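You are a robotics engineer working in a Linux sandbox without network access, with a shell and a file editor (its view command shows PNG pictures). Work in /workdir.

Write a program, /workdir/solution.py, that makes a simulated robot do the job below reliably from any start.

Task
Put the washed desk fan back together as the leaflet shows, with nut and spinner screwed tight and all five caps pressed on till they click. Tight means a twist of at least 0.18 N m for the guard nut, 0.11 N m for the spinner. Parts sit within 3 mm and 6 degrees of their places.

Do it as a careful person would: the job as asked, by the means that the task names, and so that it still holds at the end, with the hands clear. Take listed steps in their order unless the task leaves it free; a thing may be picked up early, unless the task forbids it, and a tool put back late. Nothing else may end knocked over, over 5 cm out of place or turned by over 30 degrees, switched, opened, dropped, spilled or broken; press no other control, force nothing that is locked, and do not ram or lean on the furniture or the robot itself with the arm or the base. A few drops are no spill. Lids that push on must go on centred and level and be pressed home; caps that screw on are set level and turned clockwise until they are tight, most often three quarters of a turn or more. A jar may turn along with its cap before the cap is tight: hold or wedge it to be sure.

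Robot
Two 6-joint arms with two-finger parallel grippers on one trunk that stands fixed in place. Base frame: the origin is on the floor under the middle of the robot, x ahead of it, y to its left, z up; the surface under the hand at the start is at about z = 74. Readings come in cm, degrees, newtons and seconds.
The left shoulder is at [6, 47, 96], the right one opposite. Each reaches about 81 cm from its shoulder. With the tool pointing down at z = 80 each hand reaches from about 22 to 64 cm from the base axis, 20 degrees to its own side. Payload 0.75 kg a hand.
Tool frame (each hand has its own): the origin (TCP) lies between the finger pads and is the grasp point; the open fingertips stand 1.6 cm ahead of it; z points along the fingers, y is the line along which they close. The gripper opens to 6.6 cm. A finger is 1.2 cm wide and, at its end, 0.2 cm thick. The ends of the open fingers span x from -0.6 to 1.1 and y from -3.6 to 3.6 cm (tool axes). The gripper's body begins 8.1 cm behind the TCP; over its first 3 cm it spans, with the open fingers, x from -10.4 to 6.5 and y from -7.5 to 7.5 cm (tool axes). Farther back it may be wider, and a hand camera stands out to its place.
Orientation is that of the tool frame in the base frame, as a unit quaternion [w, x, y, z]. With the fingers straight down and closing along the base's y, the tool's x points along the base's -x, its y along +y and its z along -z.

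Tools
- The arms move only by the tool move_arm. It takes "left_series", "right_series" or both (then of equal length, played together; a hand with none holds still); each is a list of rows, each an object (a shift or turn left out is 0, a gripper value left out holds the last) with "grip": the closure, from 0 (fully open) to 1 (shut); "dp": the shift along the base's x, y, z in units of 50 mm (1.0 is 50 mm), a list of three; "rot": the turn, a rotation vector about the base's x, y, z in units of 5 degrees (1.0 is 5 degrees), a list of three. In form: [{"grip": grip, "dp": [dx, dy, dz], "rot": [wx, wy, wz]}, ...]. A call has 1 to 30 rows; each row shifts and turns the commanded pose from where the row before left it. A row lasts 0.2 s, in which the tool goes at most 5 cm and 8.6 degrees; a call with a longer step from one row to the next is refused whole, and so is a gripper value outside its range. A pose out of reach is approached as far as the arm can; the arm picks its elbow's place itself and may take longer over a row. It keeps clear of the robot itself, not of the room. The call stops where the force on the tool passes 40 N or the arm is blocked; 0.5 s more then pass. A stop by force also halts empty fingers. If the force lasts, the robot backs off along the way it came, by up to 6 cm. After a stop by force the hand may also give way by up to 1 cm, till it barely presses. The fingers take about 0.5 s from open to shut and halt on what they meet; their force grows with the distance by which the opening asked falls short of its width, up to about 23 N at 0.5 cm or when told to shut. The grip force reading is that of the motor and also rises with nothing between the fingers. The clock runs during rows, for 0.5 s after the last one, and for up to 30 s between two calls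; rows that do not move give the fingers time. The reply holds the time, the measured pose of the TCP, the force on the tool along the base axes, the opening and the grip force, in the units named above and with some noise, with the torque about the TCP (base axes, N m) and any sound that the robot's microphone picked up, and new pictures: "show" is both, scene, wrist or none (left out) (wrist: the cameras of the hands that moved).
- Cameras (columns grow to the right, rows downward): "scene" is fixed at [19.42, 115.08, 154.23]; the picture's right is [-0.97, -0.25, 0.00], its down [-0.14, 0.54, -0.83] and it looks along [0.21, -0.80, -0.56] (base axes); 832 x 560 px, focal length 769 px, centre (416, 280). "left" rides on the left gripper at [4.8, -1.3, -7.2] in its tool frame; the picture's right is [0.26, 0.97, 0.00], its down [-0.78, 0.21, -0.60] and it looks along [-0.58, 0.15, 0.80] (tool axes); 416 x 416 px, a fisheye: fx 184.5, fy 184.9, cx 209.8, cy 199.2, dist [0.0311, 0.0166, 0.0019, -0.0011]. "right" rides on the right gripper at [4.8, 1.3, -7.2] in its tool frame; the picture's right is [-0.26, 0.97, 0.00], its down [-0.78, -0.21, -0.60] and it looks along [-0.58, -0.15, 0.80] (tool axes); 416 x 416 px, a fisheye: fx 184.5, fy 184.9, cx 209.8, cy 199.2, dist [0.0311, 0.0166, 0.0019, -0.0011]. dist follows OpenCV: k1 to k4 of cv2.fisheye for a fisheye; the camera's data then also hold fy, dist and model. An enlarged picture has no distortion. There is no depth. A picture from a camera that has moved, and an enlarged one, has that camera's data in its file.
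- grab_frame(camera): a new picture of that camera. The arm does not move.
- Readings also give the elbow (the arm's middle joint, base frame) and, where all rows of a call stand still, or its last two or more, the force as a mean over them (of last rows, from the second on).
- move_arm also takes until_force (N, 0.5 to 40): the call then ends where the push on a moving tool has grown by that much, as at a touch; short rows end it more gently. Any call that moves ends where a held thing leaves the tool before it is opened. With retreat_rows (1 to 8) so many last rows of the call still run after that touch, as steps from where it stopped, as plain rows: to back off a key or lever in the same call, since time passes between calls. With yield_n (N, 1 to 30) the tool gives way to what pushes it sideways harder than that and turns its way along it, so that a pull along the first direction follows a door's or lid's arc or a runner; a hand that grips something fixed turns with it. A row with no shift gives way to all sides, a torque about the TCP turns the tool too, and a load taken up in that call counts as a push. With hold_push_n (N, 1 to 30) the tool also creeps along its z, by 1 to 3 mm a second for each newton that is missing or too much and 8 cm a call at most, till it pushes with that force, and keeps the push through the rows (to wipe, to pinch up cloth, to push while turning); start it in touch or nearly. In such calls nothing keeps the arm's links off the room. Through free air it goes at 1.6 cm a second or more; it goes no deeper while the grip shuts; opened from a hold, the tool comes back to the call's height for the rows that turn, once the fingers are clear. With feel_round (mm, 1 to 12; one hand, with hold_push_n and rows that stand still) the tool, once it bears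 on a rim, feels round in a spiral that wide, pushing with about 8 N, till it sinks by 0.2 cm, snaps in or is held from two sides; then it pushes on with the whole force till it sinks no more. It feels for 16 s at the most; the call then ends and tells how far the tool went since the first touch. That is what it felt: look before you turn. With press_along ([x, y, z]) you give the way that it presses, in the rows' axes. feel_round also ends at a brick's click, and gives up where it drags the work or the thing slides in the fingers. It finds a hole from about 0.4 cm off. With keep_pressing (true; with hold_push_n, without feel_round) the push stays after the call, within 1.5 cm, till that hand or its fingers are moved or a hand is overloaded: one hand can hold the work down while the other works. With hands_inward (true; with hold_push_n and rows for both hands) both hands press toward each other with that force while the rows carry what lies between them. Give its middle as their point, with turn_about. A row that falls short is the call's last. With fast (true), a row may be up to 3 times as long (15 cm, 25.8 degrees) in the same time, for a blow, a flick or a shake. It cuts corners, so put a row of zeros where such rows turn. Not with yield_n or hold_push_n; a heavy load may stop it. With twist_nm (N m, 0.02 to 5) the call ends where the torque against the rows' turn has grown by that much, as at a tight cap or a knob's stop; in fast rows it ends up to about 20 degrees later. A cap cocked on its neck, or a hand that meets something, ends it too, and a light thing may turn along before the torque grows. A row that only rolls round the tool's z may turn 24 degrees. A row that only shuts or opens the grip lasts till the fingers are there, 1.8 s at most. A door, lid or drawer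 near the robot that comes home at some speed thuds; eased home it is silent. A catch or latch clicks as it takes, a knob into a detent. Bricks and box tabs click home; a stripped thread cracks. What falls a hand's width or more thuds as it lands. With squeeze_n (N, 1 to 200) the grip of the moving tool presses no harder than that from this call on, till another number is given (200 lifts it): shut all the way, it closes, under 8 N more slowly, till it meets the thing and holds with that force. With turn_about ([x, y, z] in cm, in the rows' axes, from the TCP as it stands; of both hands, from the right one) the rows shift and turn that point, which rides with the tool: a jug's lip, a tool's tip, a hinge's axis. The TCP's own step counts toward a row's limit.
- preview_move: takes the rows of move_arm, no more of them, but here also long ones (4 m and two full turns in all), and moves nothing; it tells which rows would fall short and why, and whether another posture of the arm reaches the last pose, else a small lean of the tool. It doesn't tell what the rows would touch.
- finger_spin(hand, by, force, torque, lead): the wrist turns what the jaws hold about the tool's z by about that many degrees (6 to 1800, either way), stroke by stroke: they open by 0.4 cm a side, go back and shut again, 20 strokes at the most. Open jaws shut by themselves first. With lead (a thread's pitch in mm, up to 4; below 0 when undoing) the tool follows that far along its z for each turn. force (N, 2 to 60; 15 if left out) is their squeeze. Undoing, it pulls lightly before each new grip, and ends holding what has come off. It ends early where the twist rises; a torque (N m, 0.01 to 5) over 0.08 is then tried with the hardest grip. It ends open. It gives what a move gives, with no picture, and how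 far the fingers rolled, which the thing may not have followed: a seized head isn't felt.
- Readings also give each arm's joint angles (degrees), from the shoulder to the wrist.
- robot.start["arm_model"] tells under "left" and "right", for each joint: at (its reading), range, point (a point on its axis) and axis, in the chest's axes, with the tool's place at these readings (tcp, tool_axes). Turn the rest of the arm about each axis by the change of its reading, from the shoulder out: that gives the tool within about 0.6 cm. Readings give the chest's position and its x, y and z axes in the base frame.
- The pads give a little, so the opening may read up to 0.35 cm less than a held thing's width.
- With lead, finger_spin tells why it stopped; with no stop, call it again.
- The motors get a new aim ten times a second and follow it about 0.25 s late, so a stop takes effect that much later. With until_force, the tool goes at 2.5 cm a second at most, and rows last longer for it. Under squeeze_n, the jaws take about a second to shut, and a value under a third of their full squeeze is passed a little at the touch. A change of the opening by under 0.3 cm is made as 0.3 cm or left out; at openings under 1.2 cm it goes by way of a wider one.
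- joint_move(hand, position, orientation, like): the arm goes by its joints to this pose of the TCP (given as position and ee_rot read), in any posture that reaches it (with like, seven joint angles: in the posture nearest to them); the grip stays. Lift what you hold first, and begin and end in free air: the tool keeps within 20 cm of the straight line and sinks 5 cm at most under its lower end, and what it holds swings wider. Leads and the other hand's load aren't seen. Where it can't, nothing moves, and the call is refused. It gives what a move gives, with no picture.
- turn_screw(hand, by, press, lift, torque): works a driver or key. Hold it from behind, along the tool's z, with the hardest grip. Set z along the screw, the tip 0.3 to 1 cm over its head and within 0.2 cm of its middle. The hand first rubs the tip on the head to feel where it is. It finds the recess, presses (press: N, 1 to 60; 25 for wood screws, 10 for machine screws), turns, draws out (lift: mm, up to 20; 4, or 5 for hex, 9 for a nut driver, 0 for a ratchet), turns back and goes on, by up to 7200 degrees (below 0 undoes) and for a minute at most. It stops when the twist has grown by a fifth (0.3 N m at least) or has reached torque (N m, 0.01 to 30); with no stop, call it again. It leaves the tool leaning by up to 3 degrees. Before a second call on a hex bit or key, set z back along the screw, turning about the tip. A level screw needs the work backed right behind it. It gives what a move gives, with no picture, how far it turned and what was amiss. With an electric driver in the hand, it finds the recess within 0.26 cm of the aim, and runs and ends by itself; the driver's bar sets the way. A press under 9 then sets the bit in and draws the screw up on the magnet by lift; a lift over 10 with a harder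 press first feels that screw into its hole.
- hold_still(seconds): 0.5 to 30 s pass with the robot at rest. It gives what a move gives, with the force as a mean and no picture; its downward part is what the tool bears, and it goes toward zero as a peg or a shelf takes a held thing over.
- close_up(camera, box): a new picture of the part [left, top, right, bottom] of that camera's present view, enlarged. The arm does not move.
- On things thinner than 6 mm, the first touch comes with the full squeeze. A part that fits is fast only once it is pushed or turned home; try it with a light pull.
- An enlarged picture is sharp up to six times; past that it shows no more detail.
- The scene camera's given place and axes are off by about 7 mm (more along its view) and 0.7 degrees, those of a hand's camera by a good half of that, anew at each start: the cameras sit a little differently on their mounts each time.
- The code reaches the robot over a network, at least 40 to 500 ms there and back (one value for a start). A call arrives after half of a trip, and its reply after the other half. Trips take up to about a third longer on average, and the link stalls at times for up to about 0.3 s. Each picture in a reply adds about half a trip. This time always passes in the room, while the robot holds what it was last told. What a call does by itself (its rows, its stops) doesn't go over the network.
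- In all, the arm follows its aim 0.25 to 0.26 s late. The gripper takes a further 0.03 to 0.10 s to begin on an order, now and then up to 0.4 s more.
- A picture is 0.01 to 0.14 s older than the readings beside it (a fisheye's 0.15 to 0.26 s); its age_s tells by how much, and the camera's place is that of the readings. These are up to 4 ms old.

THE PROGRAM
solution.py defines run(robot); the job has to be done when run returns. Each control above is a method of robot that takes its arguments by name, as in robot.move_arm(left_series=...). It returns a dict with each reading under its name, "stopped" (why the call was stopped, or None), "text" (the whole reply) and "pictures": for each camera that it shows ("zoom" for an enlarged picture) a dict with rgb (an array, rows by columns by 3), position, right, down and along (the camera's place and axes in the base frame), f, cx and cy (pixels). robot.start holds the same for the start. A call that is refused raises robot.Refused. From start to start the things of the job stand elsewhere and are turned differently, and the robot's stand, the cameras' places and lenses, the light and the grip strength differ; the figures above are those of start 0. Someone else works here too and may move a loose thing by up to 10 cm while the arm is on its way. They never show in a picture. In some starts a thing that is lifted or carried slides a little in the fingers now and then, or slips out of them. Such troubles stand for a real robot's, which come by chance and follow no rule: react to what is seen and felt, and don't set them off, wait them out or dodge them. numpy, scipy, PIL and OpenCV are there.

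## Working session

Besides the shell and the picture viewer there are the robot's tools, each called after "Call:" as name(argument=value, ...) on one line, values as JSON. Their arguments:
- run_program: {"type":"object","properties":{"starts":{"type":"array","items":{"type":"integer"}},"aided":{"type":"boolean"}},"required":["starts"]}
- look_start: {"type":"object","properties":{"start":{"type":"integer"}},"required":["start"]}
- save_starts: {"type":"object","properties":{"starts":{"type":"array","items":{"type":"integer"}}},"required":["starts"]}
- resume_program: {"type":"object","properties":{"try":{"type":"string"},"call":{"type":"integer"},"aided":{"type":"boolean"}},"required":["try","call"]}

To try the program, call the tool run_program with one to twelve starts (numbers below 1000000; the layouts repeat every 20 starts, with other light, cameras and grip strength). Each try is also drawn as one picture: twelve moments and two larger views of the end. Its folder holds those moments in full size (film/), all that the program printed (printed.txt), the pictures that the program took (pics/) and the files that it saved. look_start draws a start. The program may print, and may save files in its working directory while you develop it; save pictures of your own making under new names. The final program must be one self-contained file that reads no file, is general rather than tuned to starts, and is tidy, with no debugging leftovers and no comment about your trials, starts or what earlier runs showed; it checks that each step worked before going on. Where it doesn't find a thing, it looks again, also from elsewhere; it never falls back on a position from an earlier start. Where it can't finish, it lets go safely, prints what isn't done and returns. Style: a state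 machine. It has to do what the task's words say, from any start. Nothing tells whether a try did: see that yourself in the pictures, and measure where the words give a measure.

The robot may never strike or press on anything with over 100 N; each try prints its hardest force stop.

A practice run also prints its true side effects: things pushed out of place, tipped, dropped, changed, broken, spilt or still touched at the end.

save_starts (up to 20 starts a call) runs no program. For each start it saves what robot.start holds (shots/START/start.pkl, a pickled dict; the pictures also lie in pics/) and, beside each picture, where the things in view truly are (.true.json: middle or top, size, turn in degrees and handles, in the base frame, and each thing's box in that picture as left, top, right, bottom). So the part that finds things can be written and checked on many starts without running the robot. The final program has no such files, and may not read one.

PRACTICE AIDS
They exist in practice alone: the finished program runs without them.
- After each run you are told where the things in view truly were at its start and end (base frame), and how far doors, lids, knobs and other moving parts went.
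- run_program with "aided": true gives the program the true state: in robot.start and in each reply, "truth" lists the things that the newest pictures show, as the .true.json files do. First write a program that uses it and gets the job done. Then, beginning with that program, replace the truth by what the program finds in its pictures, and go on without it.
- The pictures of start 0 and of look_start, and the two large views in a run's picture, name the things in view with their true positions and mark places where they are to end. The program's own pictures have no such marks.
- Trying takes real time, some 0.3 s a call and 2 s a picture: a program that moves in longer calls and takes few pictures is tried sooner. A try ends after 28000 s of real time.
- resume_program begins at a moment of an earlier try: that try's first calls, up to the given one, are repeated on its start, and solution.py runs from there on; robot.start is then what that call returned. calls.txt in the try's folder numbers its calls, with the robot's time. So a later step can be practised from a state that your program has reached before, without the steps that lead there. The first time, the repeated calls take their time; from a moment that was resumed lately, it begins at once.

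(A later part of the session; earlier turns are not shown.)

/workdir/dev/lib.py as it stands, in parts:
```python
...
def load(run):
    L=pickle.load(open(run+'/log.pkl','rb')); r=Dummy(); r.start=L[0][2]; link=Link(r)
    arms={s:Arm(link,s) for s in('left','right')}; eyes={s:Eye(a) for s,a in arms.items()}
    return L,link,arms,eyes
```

```bash
cd /workdir; grep -v "settle\|grip\|regrasp" runs/013_start25/printed.txt | head -70 | cut -c1-130 | sed 's/ truth//; s/\[74.0, 90.0\]//'; python3 - <<'E'
import pickle
L=pickle.load(open('/workdir/runs/013_start25/log.pkl','rb'))
r=[r for n,k,r in L if 'twist_nm' in k]; print(r[15]['text']); print(r[15].keys())
E
```

```text
[237] === state screw t 440.7
[239]      fit nut 0.45 204 [35.56 -1.35 84.94] d [-0.19 -0.1  -0.  ] tilt 0.28 yaw -166.52
[239]    held [0.74 0.   2.01] [-0.23 -0.01 -0.97]
[244] stroke 0 0.12 -115.11 [ 0.05 -0.11 -0.04] [-10.2, 11.0, 1.2] [-0.2, 0.02, 0.11]
[244]    fan motor [35.7, -1.5, 82.0] -123.0 0 
[244]    guard nut [35.7, -1.5, 85.5] -11.0 0 [84.9, 86.2]
[248]      fit nut 0.48 228 [35.38 -1.46 84.84] d [-0.17 -0.11 -0.1 ] tilt 0.04 yaw -166.52
[251] stroke 1 0.12 -115.47 [ 0.27  0.31 -0.04] [-11.4, 12.8, 2.0] [-0.06, -0.13, 0.12]
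[251]    fan motor [35.7, -1.4, 82.0] -122.0 0 
[251]    guard nut [35.7, -1.4, 85.5] -128.0 0 [84.8, 86.2]
[256] stroke 2 0.12 -116.09 [ 0.28  0.4  -0.08] [-11.1, 14.7, 4.2] [0.03, -0.19, 0.08]
[256]    fan motor [35.7, -1.4, 82.0] -123.0 0 
[256]    guard nut [35.7, -1.4, 85.5] 114.0 0 [84.8, 86.1]
[260]      fit nut 0.45 229 [35.53 -1.34 84.79] d [ 0.15  0.11 -0.05] tilt 0.04 yaw -166.52
[263] stroke 3 0.12 -115.74 [ 0.06  0.06 -0.08] [-12.0, 15.2, 3.9] [-0.18, -0.29, 0.14]
[263]    fan motor [35.7, -1.4, 82.0] -123.0 0 
[263]    guard nut [35.7, -1.4, 85.4] -2.0 0 [84.7, 86.1]
[268] stroke 4 0.12 -115.56 [ 0.09  0.1  -0.06] [-7.3, 10.3, 2.1] [-0.07, 0.02, 0.11]
[268]    fan motor [35.7, -1.4, 82.0] -123.0 0 
[268]    guard nut [35.7, -1.4, 85.4] -117.0 0 [84.7, 86.1]
[272]      fit nut 0.48 228 [35.54 -1.32 84.7 ] d [ 0.    0.02 -0.09] tilt 0.03 yaw -166.52
[275] stroke 5 0.12 -115.28 [ 0.02  0.06 -0.05] [-10.7, 12.5, 3.2] [-0.02, -0.28, 0.15]
[275]    fan motor [35.7, -1.4, 82.0] -123.0 0 
[275]    guard nut [35.7, -1.4, 85.3] 127.0 0 [84.7, 86.0]
[280] stroke 6 0.12 -115.49 [-0.04 -0.03 -0.08] [-10.9, 13.8, 4.3] [-0.28, -0.18, 0.16]
[280]    fan motor [35.6, -1.4, 82.0] -123.0 0 
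[280]    guard nut [35.6, -1.4, 85.3] 12.0 0 [84.6, 86.0]
[284]      fit nut 0.45 228 [35.43 -1.34 84.61] d [-0.11 -0.02 -0.08] tilt 0.11 yaw -166.52
[287] stroke 7 0.12 -116.06 [ 0.13  0.14 -0.03] [-10.4, 12.2, 3.5] [-0.15, -0.33, 0.1]
[287]    fan motor [35.6, -1.4, 82.0] -123.0 0 
[287]    guard nut [35.6, -1.4, 85.3] -104.0 0 [84.6, 85.9]
[292] stroke 8 0.12 -115.52 [ 0.11  0.09 -0.04] [-11.5, 14.1, 5.1] [0.0, -0.15, 0.11]
[292]    fan motor [35.6, -1.4, 82.0] -123.0 0 
[292]    guard nut [35.6, -1.4, 85.2] 139.0 0 [84.5, 85.9]
[296]      fit nut 0.51 228 [35.37 -1.33 84.57] d [-0.05  0.01 -0.05] tilt 0.04 yaw -166.52
[299] stroke 9 0.12 -115.42 [ 0.22  0.11 -0.05] [-10.2, 10.7, 2.2] [0.06, -0.11, 0.09]
[299]    fan motor [35.6, -1.4, 82.0] -123.0 0 
[299]    guard nut [35.6, -1.4, 85.2] 23.0 0 [84.5, 85.9]
[304] stroke 10 0.12 -114.93 [ 0.19  0.13 -0.02] [-9.3, 11.9, 0.6] [0.02, -0.16, 0.13]
[304]    fan motor [35.6, -1.4, 82.0] -123.0 0 
[304]    guard nut [35.6, -1.4, 85.1] -93.0 0 [84.5, 85.8]
[308]      fit nut 0.51 228 [35.39 -1.34 84.47] d [ 0.02 -0.01 -0.09] tilt 0.05 yaw -166.52
[311] stroke 11 0.12 -115.4 [ 0.26  0.17 -0.07] [-10.6, 12.7, 3.5] [0.04, -0.11, 0.14]
[311]    fan motor [35.6, -1.4, 82.0] -123.0 0 
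[311]    guard nut [35.6, -1.4, 85.1] 152.0 0 [84.4, 85.8]
[316] stroke 12 0.12 -116.11 [ 0.22  0.11 -0.08] [-11.4, 15.2, 3.6] [-0.23, -0.19, 0.16]
[316]    fan motor [35.6, -1.4, 82.0] -123.0 0 
[316]    guard nut [35.6, -1.4, 85.1] 37.0 0 [84.4, 85.7]
[320]      fit nut 0.47 228 [35.43 -1.32 84.37] d [ 0.04  0.02 -0.1 ] tilt 0.09 yaw -166.52
[323] stroke 13 0.12 -115.99 [ 0.2   0.09 -0.06] [-10.3, 12.5, 1.5] [-0.3, -0.23, 0.16]
[323]    fan motor [35.6, -1.4, 82.0] -123.0 0 
[323]    guard nut [35.6, -1.4, 85.0] -78.0 0 [84.3, 85.7]
[328] stroke 14 0.12 -112.36 [ 0.15  0.11 -0.27] [-10.9, 12.9, 0.4] [-0.24, -0.1, 0.72]
[328]    fan motor [35.7, -1.3, 82.0] 167.0 0 
[328]    guard nut [35.7, -1.3, 85.0] 179.0 0 [84.3, 85.7]
[332]      fit nut 0.43 226 [35.45 -1.21 84.31] d [ 0.02  0.11 -0.06] tilt 0.07 yaw -166.52
[335] stroke 15 0.12 -113.21 [ 0.27  0.29 -0.22] [-12.2, 14.9, 2.2] [-0.42, -0.36, 0.65]
[335]    fan motor [35.7, -1.3, 82.0] 73.0 0 
[335]    guard nut [35.7, -1.3, 85.0] 83.0 0 [84.3, 85.7]
[340] stroke 16 0.12 -113.76 [ 0.25  0.24 -0.21] [-10.5, 13.3, 0.8] [-0.28, -0.26, 0.56]
[340]    fan motor [35.7, -1.3, 82.0] -18.0 0 
[340]    guard nut [35.7, -1.3, 85.0] -9.0 0 [84.3, 85.7]
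[344]      fit nut 0.44 228 [35.55 -1.25 84.34] d [ 0.09 -0.04  0.02] tilt 0.04 yaw -166.52
[347] stroke 17 0.12 -113.71 [ 0.22  0.2  -0.16] [-12.2, 12.4, 1.5] [-0.09, -0.47, 0.55]
[347]    fan motor [35.9, -1.1, 82.0] -89.0 0 
[347]    guard nut [35.9, -1.1, 85.0] -99.0 0 [84.3, 85.7]
[352] stroke 18 0.12 -113.35 [ 0.25  0.24 -0.34] [-11.2, 12.5, 2.7] [-0.37, -0.33, 0.65]
[352]    fan motor [35.8, -1.4, 82.0] -177.0 0 
[352]    guard nut [35.8, -1.4, 85.0] 173.0 0 [84.3, 85.7]
[356]      fit nut 0.45 228 [35.64 -1.31 84.32] d [ 0.09 -0.06 -0.02] tilt 0.06 yaw -166.52
time_s: 702.3
left_position: [35.97, -0.89, 86.16]
left_ee_rot: [0.112, 0.846, 0.491, -0.176]
left_force: [-12.2, 14.9, 2.2]
left_wrist_torque: [-0.42, -0.36, 0.65]
left_opening: 5.0
left_finger_force: 19.0
left_joint angles: [50.4, 42.0, 0.0, 67.2, 24.7, 63.2, -79.2]
left_elbow: [21.61, 28.1, 114.3]
right_position: [38.04, -47.12, 102.03]
right_ee_rot: [0.005, -0.001, 1.0, -0.008]
right_force: [0.8, 0.3, 0.2]
right_wrist_torque: [-0.02, 0.0, -0.01]
right_opening: 6.6
right_finger_force: 0.0
right_joint angles: [0.4, -7.1, 0.0, 105.8, -0.9, 80.8, 0.4]
right_elbow: [8.19, -46.99, 126.51]
left joints allow a turn about the tool's z of: [90.0, -250.0]
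chest position: [-0.01, -0.0, 96.0]
chest axes: [[1.0, 0.0, 0.0], [0.0, 1.0, 0.0], [0.0, 0.0, 1.0]]
dict_keys(['stopped', 'text', 'time_s', 'left_position', 'left_ee_rot', 'left_force', 'left_wrist_torque', 'left_opening', 'left_finger_force', 'left_joint angles', 'left_elbow', 'right_position', 'right_ee_rot', 'right_force', 'right_wrist_torque', 'right_opening', 'right_finger_force', 'right_joint angles', 'right_elbow', "left joints allow a turn about the tool's z of", 'chest position', 'chest axes', 'truth', 'pictures'])
```

```bash
cd /workdir; ls; ls dev; wc -l dev/*.py
```

```text
__pycache__
dev
pics
runs
shots
solution.py
start0
base0.py
build.sh
calib.py
kin.py
lib.py
logw.py
mk.py
mont.py
p1_geom.py
p2_vision.py
p3_arm.py
p4_parts.py
p5_eye.py
p6_hand.py
p7_job.py
shapes_par.py
tr.py
   31 dev/base0.py
   45 dev/calib.py
   35 dev/kin.py
   25 dev/lib.py
   44 dev/logw.py
    8 dev/mk.py
   11 dev/mont.py
  102 dev/p1_geom.py
  317 dev/p2_vision.py
  209 dev/p3_arm.py
  158 dev/p4_parts.py
  125 dev/p5_eye.py
  113 dev/p6_hand.py
  239 dev/p7_job.py
   72 dev/shapes_par.py
   12 dev/tr.py
 1546 total
```

```bash
cd /workdir/dev; cat p1_geom.py p2_vision.py
```

```text
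from functools import partial

import cv2
import numpy as np
from scipy import ndimage
from scipy.optimize import least_squares
from scipy.spatial.transform import Rotation

UP = np.array([0.0, 0.0, 1.0])


# ---------------------------------------------------------------- geometry

def norm(v):
    return float(np.linalg.norm(v))


def unit(v):
    return v / np.maximum(np.linalg.norm(v, axis=-1, keepdims=True), 1e-12)


def turn(rotvec):
    """Rotation matrix of a rotation vector in radians."""
    return cv2.Rodrigues(np.asarray(rotvec, float))[0]


def rotvec(matrix):
    return Rotation.from_matrix(matrix).as_rotvec()


def turn_z(degrees):
    return turn(UP * np.radians(degrees))


def turn_between(a, b):
    """The shortest rotation that takes the unit vector a to b."""
    axis = np.cross(a, b)
    return turn(unit(axis) * np.arctan2(norm(axis), a @ b))


def angle_between(a, b):
    return float(np.degrees(np.arctan2(norm(np.cross(a, b)), a @ b)))


def heading(v):
    return float(np.degrees(np.arctan2(v[1], v[0])))


def toward(degrees):
    """Level unit vectors of the given headings."""
    a = np.radians(degrees)
    return np.stack([np.cos(a), np.sin(a), np.zeros_like(a)], -1)


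def level_distance(a, b):
    return np.linalg.norm((a - b)[..., :2], axis=-1)


def wrap(degrees, period=360.0):
    return (degrees + period / 2) % period - period / 2


class Pose:
    """A rigid placement: rotation matrix R and position p (cm)."""

    def __init__(self, R=np.eye(3), p=(0, 0, 0)):
        self.R, self.p = np.array(R, float), np.array(p, float)

    def __matmul__(self, other):
        return Pose(self.R @ other.R, self.R @ other.p + self.p)

    def __call__(self, points):
        return np.asarray(points) @ self.R.T + self.p

    def inv(self):
        return Pose(self.R.T, -self.R.T @ self.p)

    def shifted(self, by):
        return Pose(self.R, self.p + by)

    def turned(self, R, about):
        return Pose(R @ self.R, about + R @ (self.p - about))

    def levelled(self):
        return Pose(turn_between(self.axis, UP) @ self.R, self.p)

    def squared_with(self, other):
        """This pose, turned by the quarter turns that bring it nearest to the other."""
        return self @ Pose(turn_z(90 * round(wrap(other.yaw - self.yaw) / 90)))

    @property
    def axis(self):
        return self.R[:, 2]

    @property
    def yaw(self):
        return heading(self.R[:, 0])

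    @property
    def tilt(self):
        return angle_between(self.axis, UP)


# ---------------------------------------------------------------- pictures

def brightness(rgb):
    return np.log(rgb.mean(-1) + 12)


def redness(rgb):
    return (rgb[..., 0] - rgb[..., 1]) / (rgb.mean(-1) + 12)


def blueness(rgb):
    return (rgb[..., 2] - (rgb[..., 0] + rgb[..., 1]) / 2) / (rgb.mean(-1) + 12)


def greenness(rgb):
    return (rgb[..., 1] - (0.65 * rgb[..., 0] + 0.35 * rgb[..., 2])) / (rgb.mean(-1) + 12)


def darkness(rgb):
    return -brightness(rgb)


def dullness(rgb):
    """High for what is dark and has no colour."""
    return 0.5 * darkness(rgb) - 3 * abs(greenness(rgb)) - abs(redness(rgb))


def wiriness(rgb):
    """High on thin light lines in a picture."""
    return cv2.morphologyEx(brightness(rgb), cv2.MORPH_TOPHAT, np.ones((5, 5), np.uint8))


class View:
    """One picture with its lens. Points are given in the camera's own axes."""

    def __init__(self, picture):
        self.rgb = np.asarray(picture["rgb"], np.float32)
        self.focal = np.array([picture["f"], picture.get("fy", picture["f"])])
        self.centre = np.array([picture["cx"], picture["cy"]]) - 0.5
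        self.dist = picture.get("dist")
        self.hidden = np.zeros(self.rgb.shape[:2], np.uint8)

    def bend(self, theta):
        return theta * np.polyval([*self.dist[::-1], 1], theta ** 2)

    def project(self, points):
        xy, z = points[..., :2], points[..., 2:]
        if self.dist is None:
            return self.centre + self.focal * xy / np.maximum(z, 0.05)
        r = np.maximum(np.linalg.norm(xy, axis=-1, keepdims=True), 1e-9)
        return self.centre + self.focal * xy / r * self.bend(np.minimum(np.arctan2(r, z), 1.7))

    def rays(self, pixels):
        xy = (pixels - self.centre) / self.focal
        r = np.maximum(np.linalg.norm(xy, axis=-1, keepdims=True), 1e-9)
        if self.dist is None:
            theta = np.arctan(r)
        else:
            table = np.linspace(0, 1.7, 800)
            theta = np.interp(r, self.bend(table), table)
        return np.concatenate([xy / r * np.sin(theta), np.cos(theta)], -1)

    def shows(self, pixels, margin=3):
        """Which of these pixels lie in the picture and are not behind the hand."""
        size = np.array(self.rgb.shape[1::-1])
        inside = ((pixels >= margin) & (pixels <= size - 1 - margin)).all(-1)
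        if self.dist is not None:
            inside &= np.linalg.norm(pixels - self.centre, axis=-1) < 0.505 * size[0] - margin
        at = np.clip(np.rint(pixels), 0, size - 1).astype(int)
        return inside & (self.hidden[at[..., 1], at[..., 0]] == 0)

    def hide(self, points):
        """Mark the convex body with these corners as standing in the way."""
        steps = np.linspace(0, 1, 5)[:, None, None, None]
        dense = (points[:, None] * steps + points[None] * (1 - steps)).reshape(-1, 3)
        pixels = np.clip(self.project(dense), -2e4, 2e4)
        cv2.fillConvexPoly(self.hidden, cv2.convexHull(np.rint(pixels).astype(np.int32)), 1)

    def sample(self, pixels):
        """Colours at a two-dimensional array of pixels."""
        return cv2.remap(self.rgb, pixels.astype(np.float32), None, cv2.INTER_LINEAR,
                         borderMode=cv2.BORDER_REPLICATE)


class Plan:
    """A picture laid out as seen from above, true to scale at one height."""

    CELL = 0.25
    PLACES = np.stack(np.meshgrid(np.arange(12, 82, CELL), np.arange(-62, 62, CELL), [0.0], indexing="ij"), -1)[:, :, 0]

    def __init__(self, view, camera, height):
        pixels = view.project(camera.inv()(self.PLACES + UP * height))
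        self.rgb, self.seen = view.sample(pixels), view.shows(pixels)

    def mean_around(self, values, band):
        """The mean of values in a band of radii around each cell, and how much of that band is seen."""
        n = int(band[1] / self.CELL)
        radius = np.hypot(*np.mgrid[-n:n + 1, -n:n + 1]) * self.CELL
        kernel = np.float32((radius >= band[0]) & (radius <= band[1]))
        total, seen = (cv2.filter2D(np.float32(x), -1, kernel / kernel.sum(), borderType=cv2.BORDER_CONSTANT)
                       for x in (values * self.seen, self.seen))
        return total / np.maximum(seen, 1e-3), seen

    def spots(self, cue, inner, outer):
        """Places where the cue is higher in the band inner than in outer, the clearest first."""
        values = cue(self.rgb)
        (inside, seen), (around, seen_around) = (self.mean_around(values, band) for band in (inner, outer))
        uneven = np.sqrt(np.maximum(self.mean_around(values ** 2, outer)[0] - around ** 2, 0))
        score = (inside - around - 0.7 * uneven) * (seen > 0.7) * (seen_around > 0.55)
        peak = (score == ndimage.maximum_filter(score, 2 * int(outer[1] / self.CELL))) & (score > 0.02)
        order = np.argsort(-score[peak])
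        return self.PLACES[peak][order], score[peak][order]


# ---------------------------------------------------------------- outlines

ANY, LIGHT, DARK, RED, BLUE, WIRE = range(6)


class Outline:
    """The edges of a body as seen from one eye point, in the body's axes.

    Each edge point has a direction along the edge, one that leads out of the body,
    and the look of the body against what lies beside it.
    """

    def __init__(self, eye):
        self.eye, self.pieces, self.solids = eye, [], []

    def add(self, points, along, outward, look, seen=True):
        n = len(points)
        self.pieces.append((points, np.broadcast_to(along, (n, 3)), np.broadcast_to(outward, (n, 3)),
                            np.broadcast_to(look, n), np.broadcast_to(seen, n)))

    def wall(self, points, outward, low, high, look, crease=ANY, seen=True):
        """An upright wall under a level top: its foot shows where it faces the eye."""
        facing = (outward * unit(self.eye - points)).sum(-1) > 0
        along = np.cross(UP, outward)
        self.add(points + UP * low, along, outward, look, facing & seen)
        self.add(points + UP * high, along, outward, np.where(facing, crease, look), seen)

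    def round_wall(self, radius, low, high, look, n, at=(0, 0, 0), hole=False, **options):
        out = toward(np.arange(n) * 360 / n)
        self.wall(out * radius + at, -out if hole else out, low, high, look, **options)

    def flat_wall(self, a, b, low, high, look, n, **options):
        """A straight wall from a to b, with the body on its left."""
        self.wall(np.linspace(a, b, n + 2)[1:-1], np.cross(unit(b - a), UP), low, high, look, **options)

    def circle(self, radius, z, look, n, at=(0, 0, 0)):
        out = toward(np.arange(n) * 360 / n)
        self.add(out * radius + at + UP * z, np.cross(UP, out), out, look)

    def flanks(self, radius, low, high, look, n, at=(0, 0, 0)):
        """The two sides of an upright cylinder."""
        to_eye = self.eye - at
        reach = norm(to_eye[:2])
        half = np.degrees(np.arccos(min(radius / max(reach, 1e-6), 1.0)))
        for out in toward(heading(to_eye) + np.array([half, -half])):
            heights = np.linspace(low, high, n + 2)[1:-1, None]
            self.add(out * radius + at + UP * heights, UP, out, look, reach > radius + 0.3)

    def cylinder(self, radius, low, high, look, n, at=(0, 0, 0), **options):
        self.round_wall(radius, low, high, look, n, at, **options)
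        self.flanks(radius, low, high, look, max(3, int(n * (high - low) / radius / 8)), at)
        self.solid(radius, low, high, at)

    def wire(self, a, b, n):
        self.add(np.linspace(a, b, n + 2)[1:-1], unit(b - a), unit(np.cross(UP, b)), WIRE)

    def solid(self, radius, low, high, at=(0, 0, 0)):
        """An upright cylinder that hides the edges behind it."""
        self.solids.append((np.asarray(at, float), radius - 0.02, low + 0.02, high - 0.02))

    def include(self, outline, height):
        """Add another body that stands at this height."""
        lift = UP * height
        other = outline(self.eye - lift)
        self.pieces += [(points + lift, *rest) for points, *rest in other.pieces]
        self.solids += [(at + lift, *rest) for at, *rest in other.solids]

    def edges(self):
        points, along, outward, look, seen = (np.concatenate(x) for x in zip(*self.pieces))
        for at, *size in self.solids:
            seen = seen & ~behind_cylinder(points - at, self.eye - at, *size)
        return points, along, outward, look, seen


def behind_cylinder(points, eye, radius, low, high):
    """Which points an upright cylinder about the origin hides from the eye."""
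    ray = eye - points
    rise = np.where(abs(ray[:, 2]) < 1e-6, 1e-6, ray[:, 2])
    first, last = np.clip(np.sort((np.array([[low], [high]]) - points[:, 2]) / rise, 0), 0, 1)
    nearest = -(points[:, :2] * ray[:, :2]).sum(1) / ((ray[:, :2] ** 2).sum(1) + 1e-9)
    passing = points[:, :2] + np.clip(nearest, first, last)[:, None] * ray[:, :2]
    return (last > first) & (np.hypot(*passing.T) < radius)


# ---------------------------------------------------------------- fitting outlines to pictures

class EdgeScan:
    """Colour profiles across the outline of a body, laid over one picture."""

    STEP = 0.5

    def __init__(self, view, edges, pose, reach):
        points, along, outward, look, seen = edges
        pixels = view.project(pose(points))
        self.index = np.flatnonzero(seen & view.shows(pixels))
        points, along, outward, self.look, self.pixels = (
            x[self.index] for x in (points, along, outward, look, pixels))

        def slope(direction):
            return (view.project(pose(points + 1e-3 * direction)) - self.pixels) * 1e3

        tangent = unit(slope(along))
        normal = tangent[:, ::-1] * [1, -1]
        self.normal = normal * np.where((normal * slope(outward)).sum(1) < 0, -1, 1)[:, None]
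        by_shift = np.stack([(slope(axis) * self.normal).sum(1) for axis in np.eye(3)], 1)
        self.jacobian = np.hstack([by_shift, np.cross(points, by_shift)])
        half = int(np.ceil((reach + 4) / self.STEP))
        self.offsets = np.arange(-half, half + 1) * self.STEP
        self.strength = np.zeros((len(points), len(self.offsets)))
        if len(points):
            line = self.pixels[:, None] + self.offsets[:, None] * self.normal[:, None]
            self.strength = self.respond(sum(view.sample(line + s * tangent[:, None]) for s in (-1.2, 0, 1.2)) / 3)

    def respond(self, colours):
        """How strongly each place of each profile looks like the edge sought there."""
        smooth = ndimage.gaussian_filter1d(colours, 1.4, axis=1)
        change = np.linalg.norm(np.gradient(smooth, axis=1), axis=-1) / self.STEP
        inner, outer = np.roll(smooth, 3, 1), np.roll(smooth, -3, 1)
        fits = np.ones_like(change)
        for look, measure, full in ((LIGHT, brightness, 0.03), (DARK, brightness, -0.08),
                                    (RED, redness, 0.25), (BLUE, blueness, 0.12)):
            rows = self.look == look
            fits[rows] = np.clip((measure(inner[rows]) - measure(outer[rows])) / full, 0, 1)
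        strength = change * fits
        rows = self.look == WIRE
        grey = ndimage.gaussian_filter1d(smooth[rows].mean(-1), 1.5, axis=1)
        strength[rows] = np.maximum(grey - (np.roll(grey, 6, 1) + np.roll(grey, -6, 1)) / 2, 0)
        strength[:, :6] = strength[:, -6:] = 0
        return strength

    def votes(self, moves, blur):
        """The edge strength that the outline would lie on after each of these small moves."""
        width = blur / self.STEP
        clear = np.minimum(ndimage.gaussian_filter1d(self.peaks()[1], width, axis=1) * width * 2.5, 1)
        at = np.rint((moves @ self.jacobian.T - self.offsets[0]) / self.STEP).astype(int)
        return clear[np.arange(len(clear)), np.clip(at, 0, len(self.offsets) - 1)].sum(1)

    def peaks(self):
        s = self.strength
        before, after = np.roll(s, 1, 1), np.roll(s, -1, 1)
        quality = np.where((s > before) & (s >= after) & (s > 2.5), s * s / (s * s + 50), 0)
        place = self.offsets + self.STEP * 0.5 * (after - before) / np.maximum(2 * s - before - after, 1e-6)
        return np.where(quality > 0, place, 0), quality

    def nearest(self, spread):
        """Offset and quality of the best edge near each point."""
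        place, quality = self.peaks()
        best = (np.arange(len(place)), (quality * np.exp(-0.5 * (place / spread) ** 2)).argmax(1))
        return place[best], quality[best]


class Fit:
    """The pose of a body in the camera's axes, found by laying its outline on the pictures.

    slack is how far the guess may be off: cm along and degrees about the body's axes.
    share is the part of the outline in view that lies on an edge.
    """

    def __init__(self, views, outline, guess, slack):
        self.views, self.pose = views, guess
        slack = np.r_[slack[:3], np.radians(slack[3:])] + 1e-5
        self.edges = outline(guess.inv().p).edges()
        for scale in (1.0, 0.35):
            self.search(slack * scale)
        for spreads in ((3.0, 2.0, 1.4), (1.0, 0.8, 0.8)):
            self.edges = outline(self.pose.inv().p).edges()
            for spread in spreads:
                self.refine(guess, slack, spread)

    def move(self, step):
        self.pose = self.pose @ Pose(turn(step[3:]), step[:3])

    def search(self, slack):
        """Try many moves, and then ever finer ones around the best of them."""
        random = np.random.default_rng(0)
        reaches = [np.clip(3 * slack[:3].max() * view.focal[0] / norm(self.pose.p), 5, 80) for view in self.views]
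        scans = [EdgeScan(view, self.edges, self.pose, reach) for view, reach in zip(self.views, reaches)]
        best = np.zeros((30, 6))
        for scale in (1.0, 0.4, 0.15):
            moves = np.vstack([best, np.repeat(best, 30, 0) + random.normal(size=(900, 6)) * slack * scale])
            votes = sum(scan.votes(moves, max(scale * reach / 12, 0.7)) for scan, reach in zip(scans, reaches))
            best = moves[np.argsort(-votes * np.exp(-0.01 * ((moves / slack) ** 2).sum(1)))[:30]]
        self.move(best[0])

    def refine(self, guess, slack, spread):
        scans = [EdgeScan(view, self.edges, self.pose, 3 * spread) for view in self.views]
        offset, quality = (np.concatenate(x) for x in zip(*(scan.nearest(spread) for scan in scans)))
        jacobian = np.vstack([scan.jacobian for scan in scans])
        back = self.pose.inv() @ guess
        prior = np.diag(slack ** -2.0)
        step = np.zeros(6)
        for _ in range(4):
            weight = quality / (1 + ((offset - jacobian @ step) / spread) ** 2) ** 2
            information = jacobian.T @ (jacobian * weight[:, None]) + prior
            step = np.linalg.solve(information, jacobian.T @ (weight * offset) + prior @ np.r_[back.p, rotvec(back.R)])
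        self.move(step)
        on_edge = np.minimum(2.5 * quality, 1) * (abs(offset - jacobian @ step) < 1.0)
        self.count = len(offset)
        self.share = float(on_edge.sum() / max(self.count, 1))
        doubt = np.sqrt(np.diag(np.linalg.inv(information)))
        self.doubt = np.r_[doubt[:3], np.degrees(doubt[3:])]
```

```bash
cd /workdir/dev; cat p3_arm.py p4_parts.py
```

```text
# ---------------------------------------------------------------- arms

JOINTS = [0, 1, 3, 4, 5, 6]


class Trouble(Exception):
    """A step did not go as planned."""


def quaternion_pose(position, wxyz):
    return Pose(Rotation.from_quat(np.roll(wxyz, -1)).as_matrix(), position)


def camera_pose(picture):
    axes = np.array([picture["right"], picture["down"], picture["along"]]).T
    return Pose(Rotation.from_matrix(axes).as_matrix(), picture["position"])


class Chain:
    """The joints of one arm. Angles are in degrees."""

    def __init__(self, model, chest):
        self.rest = np.array(model["at"])[JOINTS]
        self.limits = np.array(model["range"])[JOINTS].T
        self.points = chest(np.array(model["point"])[JOINTS])
        self.axes = unit(np.array(model["axis"])[JOINTS] @ chest.R.T)
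        self.tool = chest @ Pose(Rotation.from_matrix(np.array(model["tool_axes"]).T).as_matrix(), model["tcp"])
        self.shoulder = self.points[1]
        self.hand_length = norm(self.tool.p - self.points[4])

    def links(self, q):
        """The tool's pose, and how it shifts (cm) and turns (degrees) for a degree of each joint."""
        link, axes, points = Pose(), [], []
        for axis, point, angle in zip(self.axes, self.points, np.radians(q - self.rest)):
            axes.append(link.R @ axis)
            points.append(link(point))
            link = link @ Pose().turned(turn(axis * angle), point)
        tool = link @ self.tool
        return tool, np.vstack([np.radians(np.cross(axes, tool.p - points)).T, np.transpose(axes)])

    def pose(self, q):
        return self.links(q)[0]

    def solve(self, goal, start):
        """The angles near start that bring the tool to goal; a straight wrist is not rolled far for it."""
        q, weight, stay = np.array(start, float), np.array([1, 1, 1, 0.3, 0.3, 0.3]), 1e-4
        for _ in range(60):
            tool, jacobian = self.links(q)
            error = weight * np.r_[goal.p - tool.p, np.degrees(rotvec(goal.R @ tool.R.T))]
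            jacobian = jacobian * weight[:, None]
            pull = np.array([0, 0, 0, stay, 0, 0])
            step = np.linalg.solve(jacobian.T @ jacobian + np.diag(pull + 1e-4), jacobian.T @ error - pull * q)
            q = np.clip(q + step / max(1, abs(step).max() / 15), *self.limits)
            if abs(step).max() < 1e-3:
                break
        return q

    def posture(self, goal):
        """The angles for goal with the elbow up and the forearm rolled least."""
        swing = wrap(heading(self.to_wrist(goal)) - heading(self.to_wrist(self.tool)))
        return self.solve(goal, [self.rest[0] + self.axes[0, 2] * swing, 30, 80, 0, 60, 0])

    def to_wrist(self, goal):
        return goal.p - self.hand_length * goal.axis - self.shoulder

    def stretch(self, goal):
        """How far from the shoulder the wrist is with the tool at goal."""
        return norm(self.to_wrist(goal))


class Link:
    """The line to the robot, with its newest readings."""

    def __init__(self, robot):
        self.robot, self.readings = robot, dict(robot.start)

    def call(self, control, **arguments):
        try:
            reply = getattr(self.robot, control)(**arguments)
        except self.robot.Refused as refusal:
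            raise Trouble(f"{control} was refused: {refusal}") from refusal
        self.readings.update(reply)
        return reply


class Arm:
    """One arm, steered by its true pose.

    The true joint angles are the readings plus offset. Each joint stops short of its command by a
    dead band and sags under its load; commands lead by as much, and both are learnt while moving.
    """

    GIVE = np.array([0.9, 0.22, 0.22, 1.0, 0.55, 2.0])

    def __init__(self, link, side):
        self.link, self.side = link, side
        start = link.readings
        self.chain = Chain(start["arm_model"][side], Pose(np.transpose(start["chest axes"]), start["chest position"]))
        self.aim = self.read_pose()
        self.mount = self.chain.pose(self.q).inv() @ camera_pose(start["pictures"][side])
        self.offset = np.zeros(6)
        self.sag = np.array([0, 0.4, 0.5, 0, 0, 0])
        self.band = np.array([0.13, 0.81, 0.38, 0.17, 0.15, 0.12])

    def reading(self, name):
        return self.link.readings[f"{self.side}_{name}"]

    def read_pose(self):
        return quaternion_pose(self.reading("position"), self.reading("ee_rot"))

    @property
    def q(self):
        """The joint readings, sharpened by the finer reading of the position."""
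        q = np.array(self.reading("joint angles"))[JOINTS]
        tool, jacobian = self.chain.links(q)
        shift = jacobian[:3]
        return q + shift.T @ np.linalg.solve(shift @ shift.T + 0.02 * np.eye(3), self.reading("position") - tool.p)

    @property
    def tool(self):
        return self.chain.pose(self.q + self.offset)

    @property
    def camera(self):
        return self.tool @ self.mount

    @property
    def opening(self):
        return self.reading("opening")

    def command(self, q, sense, load):
        """The pose to ask for, so that joints moving in this sense come to rest at q."""
        jacobian = self.chain.links(q)[1]
        lever = np.array([0, -np.degrees(jacobian[2, 1]) / 50 - 1.05, 0, 0, 0, 0])
        torque = np.degrees(jacobian[:3].T @ load) / 100
        return self.chain.pose(q - self.sag - 1.4 * lever + sense * (self.band + 0.7 * lever) + self.GIVE * torque)

    def send(self, aims, grip=None, **options):
        """Play these commanded poses, one row each unless they lie too far apart."""
        rows, last = [], self.aim
        for aim in aims:
            shift, spin = (aim.p - last.p) / 5, np.degrees(rotvec(aim.R @ last.R.T)) / 5
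            n = int(max(norm(shift) / 0.98, norm(spin) / 1.7)) + 1
            rows += [{"dp": (shift / n).tolist(), "rot": (spin / n).tolist()} for _ in range(n)]
            last = aim
        if grip is not None:
            rows[0]["grip"] = grip
        for first in range(0, len(rows), 30):
            reply = self.link.call("move_arm", **{f"{self.side}_series": rows[first:first + 30]}, **options)
            if reply["stopped"]:
                self.aim = self.read_pose()
                return reply
        self.aim = last
        return reply

    def follow(self, path, free=True, load=np.zeros(3), relax=True, **options):
        """Move the joint readings along path. In free air, learn from where they come to rest."""
        steps = np.diff([self.q, *path], axis=0)
        senses = np.clip(steps * len(path) / 0.06, -1, 1)
        aims = [self.command(self.q, 0.8 * senses[0], load)]
        aims += [self.command(q, sense, load) for q, sense in zip(path, senses)]
        if relax:
            aims += [aims[-1], aims[-1], self.command(path[-1], 0.3 * senses[-1], load)]
        reply = self.send(aims, **options)
        if free and not reply["stopped"]:
            miss = np.clip(self.q - path[-1], -1, 1) * abs(senses[-1])
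            self.sag = self.sag + 0.4 * miss
            self.band = np.clip(self.band - 0.1 * miss * senses[-1], 0.05, 1.2)
        return reply

    def line(self, goal, step=1.0):
        """Joint readings along the straight way to goal."""
        start, q = self.tool, self.q + self.offset
        shift, spin = goal.p - start.p, rotvec(goal.R @ start.R.T)
        n = int(max(norm(shift), norm(spin) * 25) / step) + 1
        path = []
        for share in np.arange(1, n + 1) / n:
            q = self.chain.solve(Pose(turn(spin * share) @ start.R, start.p + shift * share), q)
            path.append(q - self.offset)
        return path

    def glide(self, goal, step=1.0, **options):
        """Go straight to goal."""
        self.check(self.follow(self.line(goal, step), **options))

    def travel(self, goal, pace=4.0, **options):
        """Go to goal by the shortest way of the joints, easing in and out."""
        start, end = self.q, self.chain.posture(goal) - self.offset
        n = int(max(abs(end - start) * [1.6, 1.6, 1, 1, 1, 1]) / pace) + 2
        shares = np.sin(np.arange(1, n + 1) / n * np.pi / 2) ** 2
        self.check(self.follow(start + shares[:, None] * (end - start), **options))

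    def check(self, reply):
        if reply["stopped"]:
            raise Trouble(f"the {self.side} arm {reply['stopped']}")

    def synchronise(self):
        """Give the arm a commanded pose that is known."""
        aim = self.read_pose().shifted(UP)
        self.link.call("joint_move", hand=self.side, position=aim.p.tolist(), orientation=self.reading("ee_rot"),
                       like=self.reading("joint angles"))
        self.aim = aim


def hand_axes(azimuth, lean):
    """The hand pointing down and leaning toward azimuth, with its jaws closing level."""
    return turn_z(azimuth) @ turn(np.radians([0, -lean, 0])) @ np.diag([-1.0, 1, -1])



# ---------------------------------------------------------------- the hand and the fan's parts
# Lengths are in cm. A part's origin is the middle of its underside.

TABLE, TRAY_FLOOR = 74.0, 0.36
PINS = toward(45.0 + 90 * np.arange(4)) * 9.8
SPOKES = toward(np.arange(28) * 360 / 28)


def box(xs, ys, zs):
    return np.array([[x, y, z] for x in xs for y in ys for z in zs], float)


def hand_pieces(opening):
    """Convex pieces of the hand in the tool's axes, the two fingers first."""
    h = opening / 2
    blade = np.vstack([box((-0.14, 0.82), (h, h + 0.26), [1.6]), box((-2.3, 2.1), (h, h + 2.8), [-4.5])])
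    carriage = box((-2.8, 2.8), (h, h + 2.8), (-4.5, -8))
    mirror = np.array([1, -1, 1])
    return [blade, blade * mirror, carriage, carriage * mirror, box((-2.9, 2.9), (-7.5, 7.5), (-8, -11)),
            box((2.9, 6.5), (-3, 3), (-7, -11)), box((-11.5, -2.9), (-3, 3), (-10, -14.5))]


def fingers_outline(opening, eye):
    o, h = Outline(eye), opening / 2
    for side in (np.array([1, 1, 1]), np.array([1, -1, 1])):
        for a, b, outward, n in (((0.82, h + 0.26, 1.6), (1.435, h + 1.52, -1.4), (0, 1, 1), 14),
                                 ((0.82, h, 1.6), (-0.14, h, 1.6), (0, 0, 1), 8),
                                 ((-0.14, h, 1.6), (-1.2, h + 0.29, -1.4), (-1, -1, 0), 14)):
            o.add(np.linspace(a, b, n + 2)[1:-1] * side, unit(np.subtract(b, a)) * side, outward * side, DARK)
    return o


def add_square(o, half, low, high, look, n, hole=False):
    corners = toward(45.0 + (-90 if hole else 90) * np.arange(5)) * half * np.sqrt(2)
    for a, b in zip(corners, corners[1:]):
        o.flat_wall(a, b, low, high, look, n)


def shaft_outline(eye, low=12.1):
    o = Outline(eye)
    o.flanks(0.4, low, 15.85, ANY, 20)
    o.solid(0.4, low, 16)
    o.circle(0.4, 15.85, ANY, 16)
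    o.circle(0.29, 16, ANY, 16)
    return o


def neck_outline(eye):
    o = shaft_outline(eye)
    o.cylinder(1.445, 10.2, 11.55, ANY, 40)
    o.circle(0.7, 12.1, LIGHT, 20)
    return o


def motor_outline(eye):
    o = neck_outline(eye)
    o.round_wall(7.2, 0.1, 0.85, ANY, 60)
    o.cylinder(3.59, 6.5, 9.87, ANY, 60)
    add_square(o, 1.69, 10.0, 10.2, DARK, 16)
    return o


def rear_guard_outline(eye):
    o = Outline(eye)
    o.round_wall(8.9, 3.2, 3.6, LIGHT, 112, seen=abs(wrap(np.arange(112) * 360 / 112 - 45, 90)) > 8)
    o.round_wall(8.3, 3.2, 3.6, LIGHT, 112, hole=True)
    o.round_wall(3.6, 0, 0.35, LIGHT, 64)
    add_square(o, 1.78, 0, 0.35, LIGHT, 12, hole=True)
    for pin in PINS:
        out = unit(pin)
        across = np.cross(UP, out) * 0.87
        tab = [out * 9 - across, out * 10.68 - across, out * 10.68 + across, out * 9 + across]
        for a, b in zip(tab, tab[1:]):
            o.flat_wall(a, b, 3.2, 3.6, LIGHT, 6)
        o.cylinder(0.3, 3.6, 4.86, ANY, 10, at=pin)
    for out in SPOKES:
        knee = out * 7.21 + UP * 0.76
        o.wire(out * 3.6 + UP * 0.28, knee, 3)
        o.wire(knee, out * 8.59 + UP * 3.46, 2)
    return o


def front_guard_outline(eye):
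    o = Outline(eye)
    o.round_wall(8.9, 0, 0.4, LIGHT, 112, seen=abs(wrap(np.arange(112) * 360 / 112 - 45, 90)) > 6)
    o.round_wall(8.3, 0, 0.4, LIGHT, 112, hole=True)
    o.cylinder(2.4, 3.4, 3.7, LIGHT, 56)
    o.cylinder(1.6, 3.7, 4.58, ANY, 40)
    for pin in PINS:
        o.round_wall(0.9, 0, 0.4, LIGHT, 20, at=pin, seen=abs(wrap(np.arange(20) * 18 - heading(pin))) < 130)
        o.round_wall(0.385, 0, 0.4, LIGHT, 10, at=pin, hole=True)
    for out in SPOKES:
        knee = out * 7.39 + UP * 2.75
        o.wire(out * 2.4 + UP * 3.59, knee, 4)
        o.wire(knee, out * 8.7 + UP * 0.38, 2)
    return o


def nut_outline(eye):
    o = Outline(eye)
    o.round_wall(2.57, 0, 1.36, ANY, 90)
    o.flanks(2.57, 0, 1.36, ANY, 5)
    o.round_wall(1.48, 0, 1.36, ANY, 60, hole=True)
    return o


def rotor_outline(eye):
    o = Outline(eye)
    o.cylinder(1.7, 0, 2.65, ANY, 60)
    o.circle(1.5, 2.8, ANY, 50)
    o.circle(0.43, 2.8, DARK, 30)
    return o


def spinner_outline(eye):
    o = Outline(eye)
    o.cylinder(1.4, 0, 1.5, ANY, 80)
    return o


def locking_cap_outline(eye):
    o = Outline(eye)
    o.cylinder(0.85, 0, 1.33, RED, 60)
    o.circle(0.65, 1.5, ANY, 40)
    return o


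def centre_cap_outline(eye):
    o = Outline(eye)
    o.cylinder(2.1, 0, 1.2, BLUE, 90)
    o.circle(1.92, 1.38, ANY, 60)
    return o


class Part:
    """A kind of part: its outline, its overall size, and how it stands out when seen from above.

    At the height level, the cue is higher by clear in the band of radii inner than in outer.
    A square part looks the same only after a quarter turn.
    """

    def __init__(self, name, outline, radius, height, cue, level, inner, outer, clear, square=False):
        self.name, self.outline, self.radius, self.height, self.square = name, outline, radius, height, square
        self.cue, self.level, self.inner, self.outer, self.clear = cue, level, inner, outer, clear
        rim = toward(np.arange(12) * 30.0) * radius * 1.04
        self.hull = np.vstack([rim, rim + UP * height])


MOTOR = Part("motor", motor_outline, 4.0, 16.0, darkness, 10.5, (0, 1.7), (2.6, 3.5), 0.3, square=True)
REAR_GUARD = Part("rear guard", rear_guard_outline, 10.0, 5.0, wiriness, 3.0, (0, 9.2), (10, 12), 0.02, square=True)
NUT = Part("guard nut", nut_outline, 2.6, 1.36, dullness, 1.0, (1.6, 2.5), (3.2, 4.0), 0.25)
ROTOR = Part("rotor", rotor_outline, 1.7, 2.8, blueness, 1.2, (0, 7.0), (7.0, 9.0), 0.2)
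SPINNER = Part("spinner", spinner_outline, 1.4, 1.6, brightness, 0.9, (0, 1.4), (2.0, 2.8), 0.15)
FRONT_GUARD = Part("front guard", front_guard_outline, 10.0, 4.7, wiriness, 0.8, (0, 9.2), (10, 12), 0.02, square=True)
LOCKING_CAP = Part("locking cap", locking_cap_outline, 0.85, 1.5, redness, 0.8, (0, 0.9), (1.5, 2.3), 0.4)
CENTRE_CAP = Part("centre cap", centre_cap_outline, 2.1, 1.38, blueness, 0.8, (0, 2.1), (2.6, 3.6), 0.3)
```

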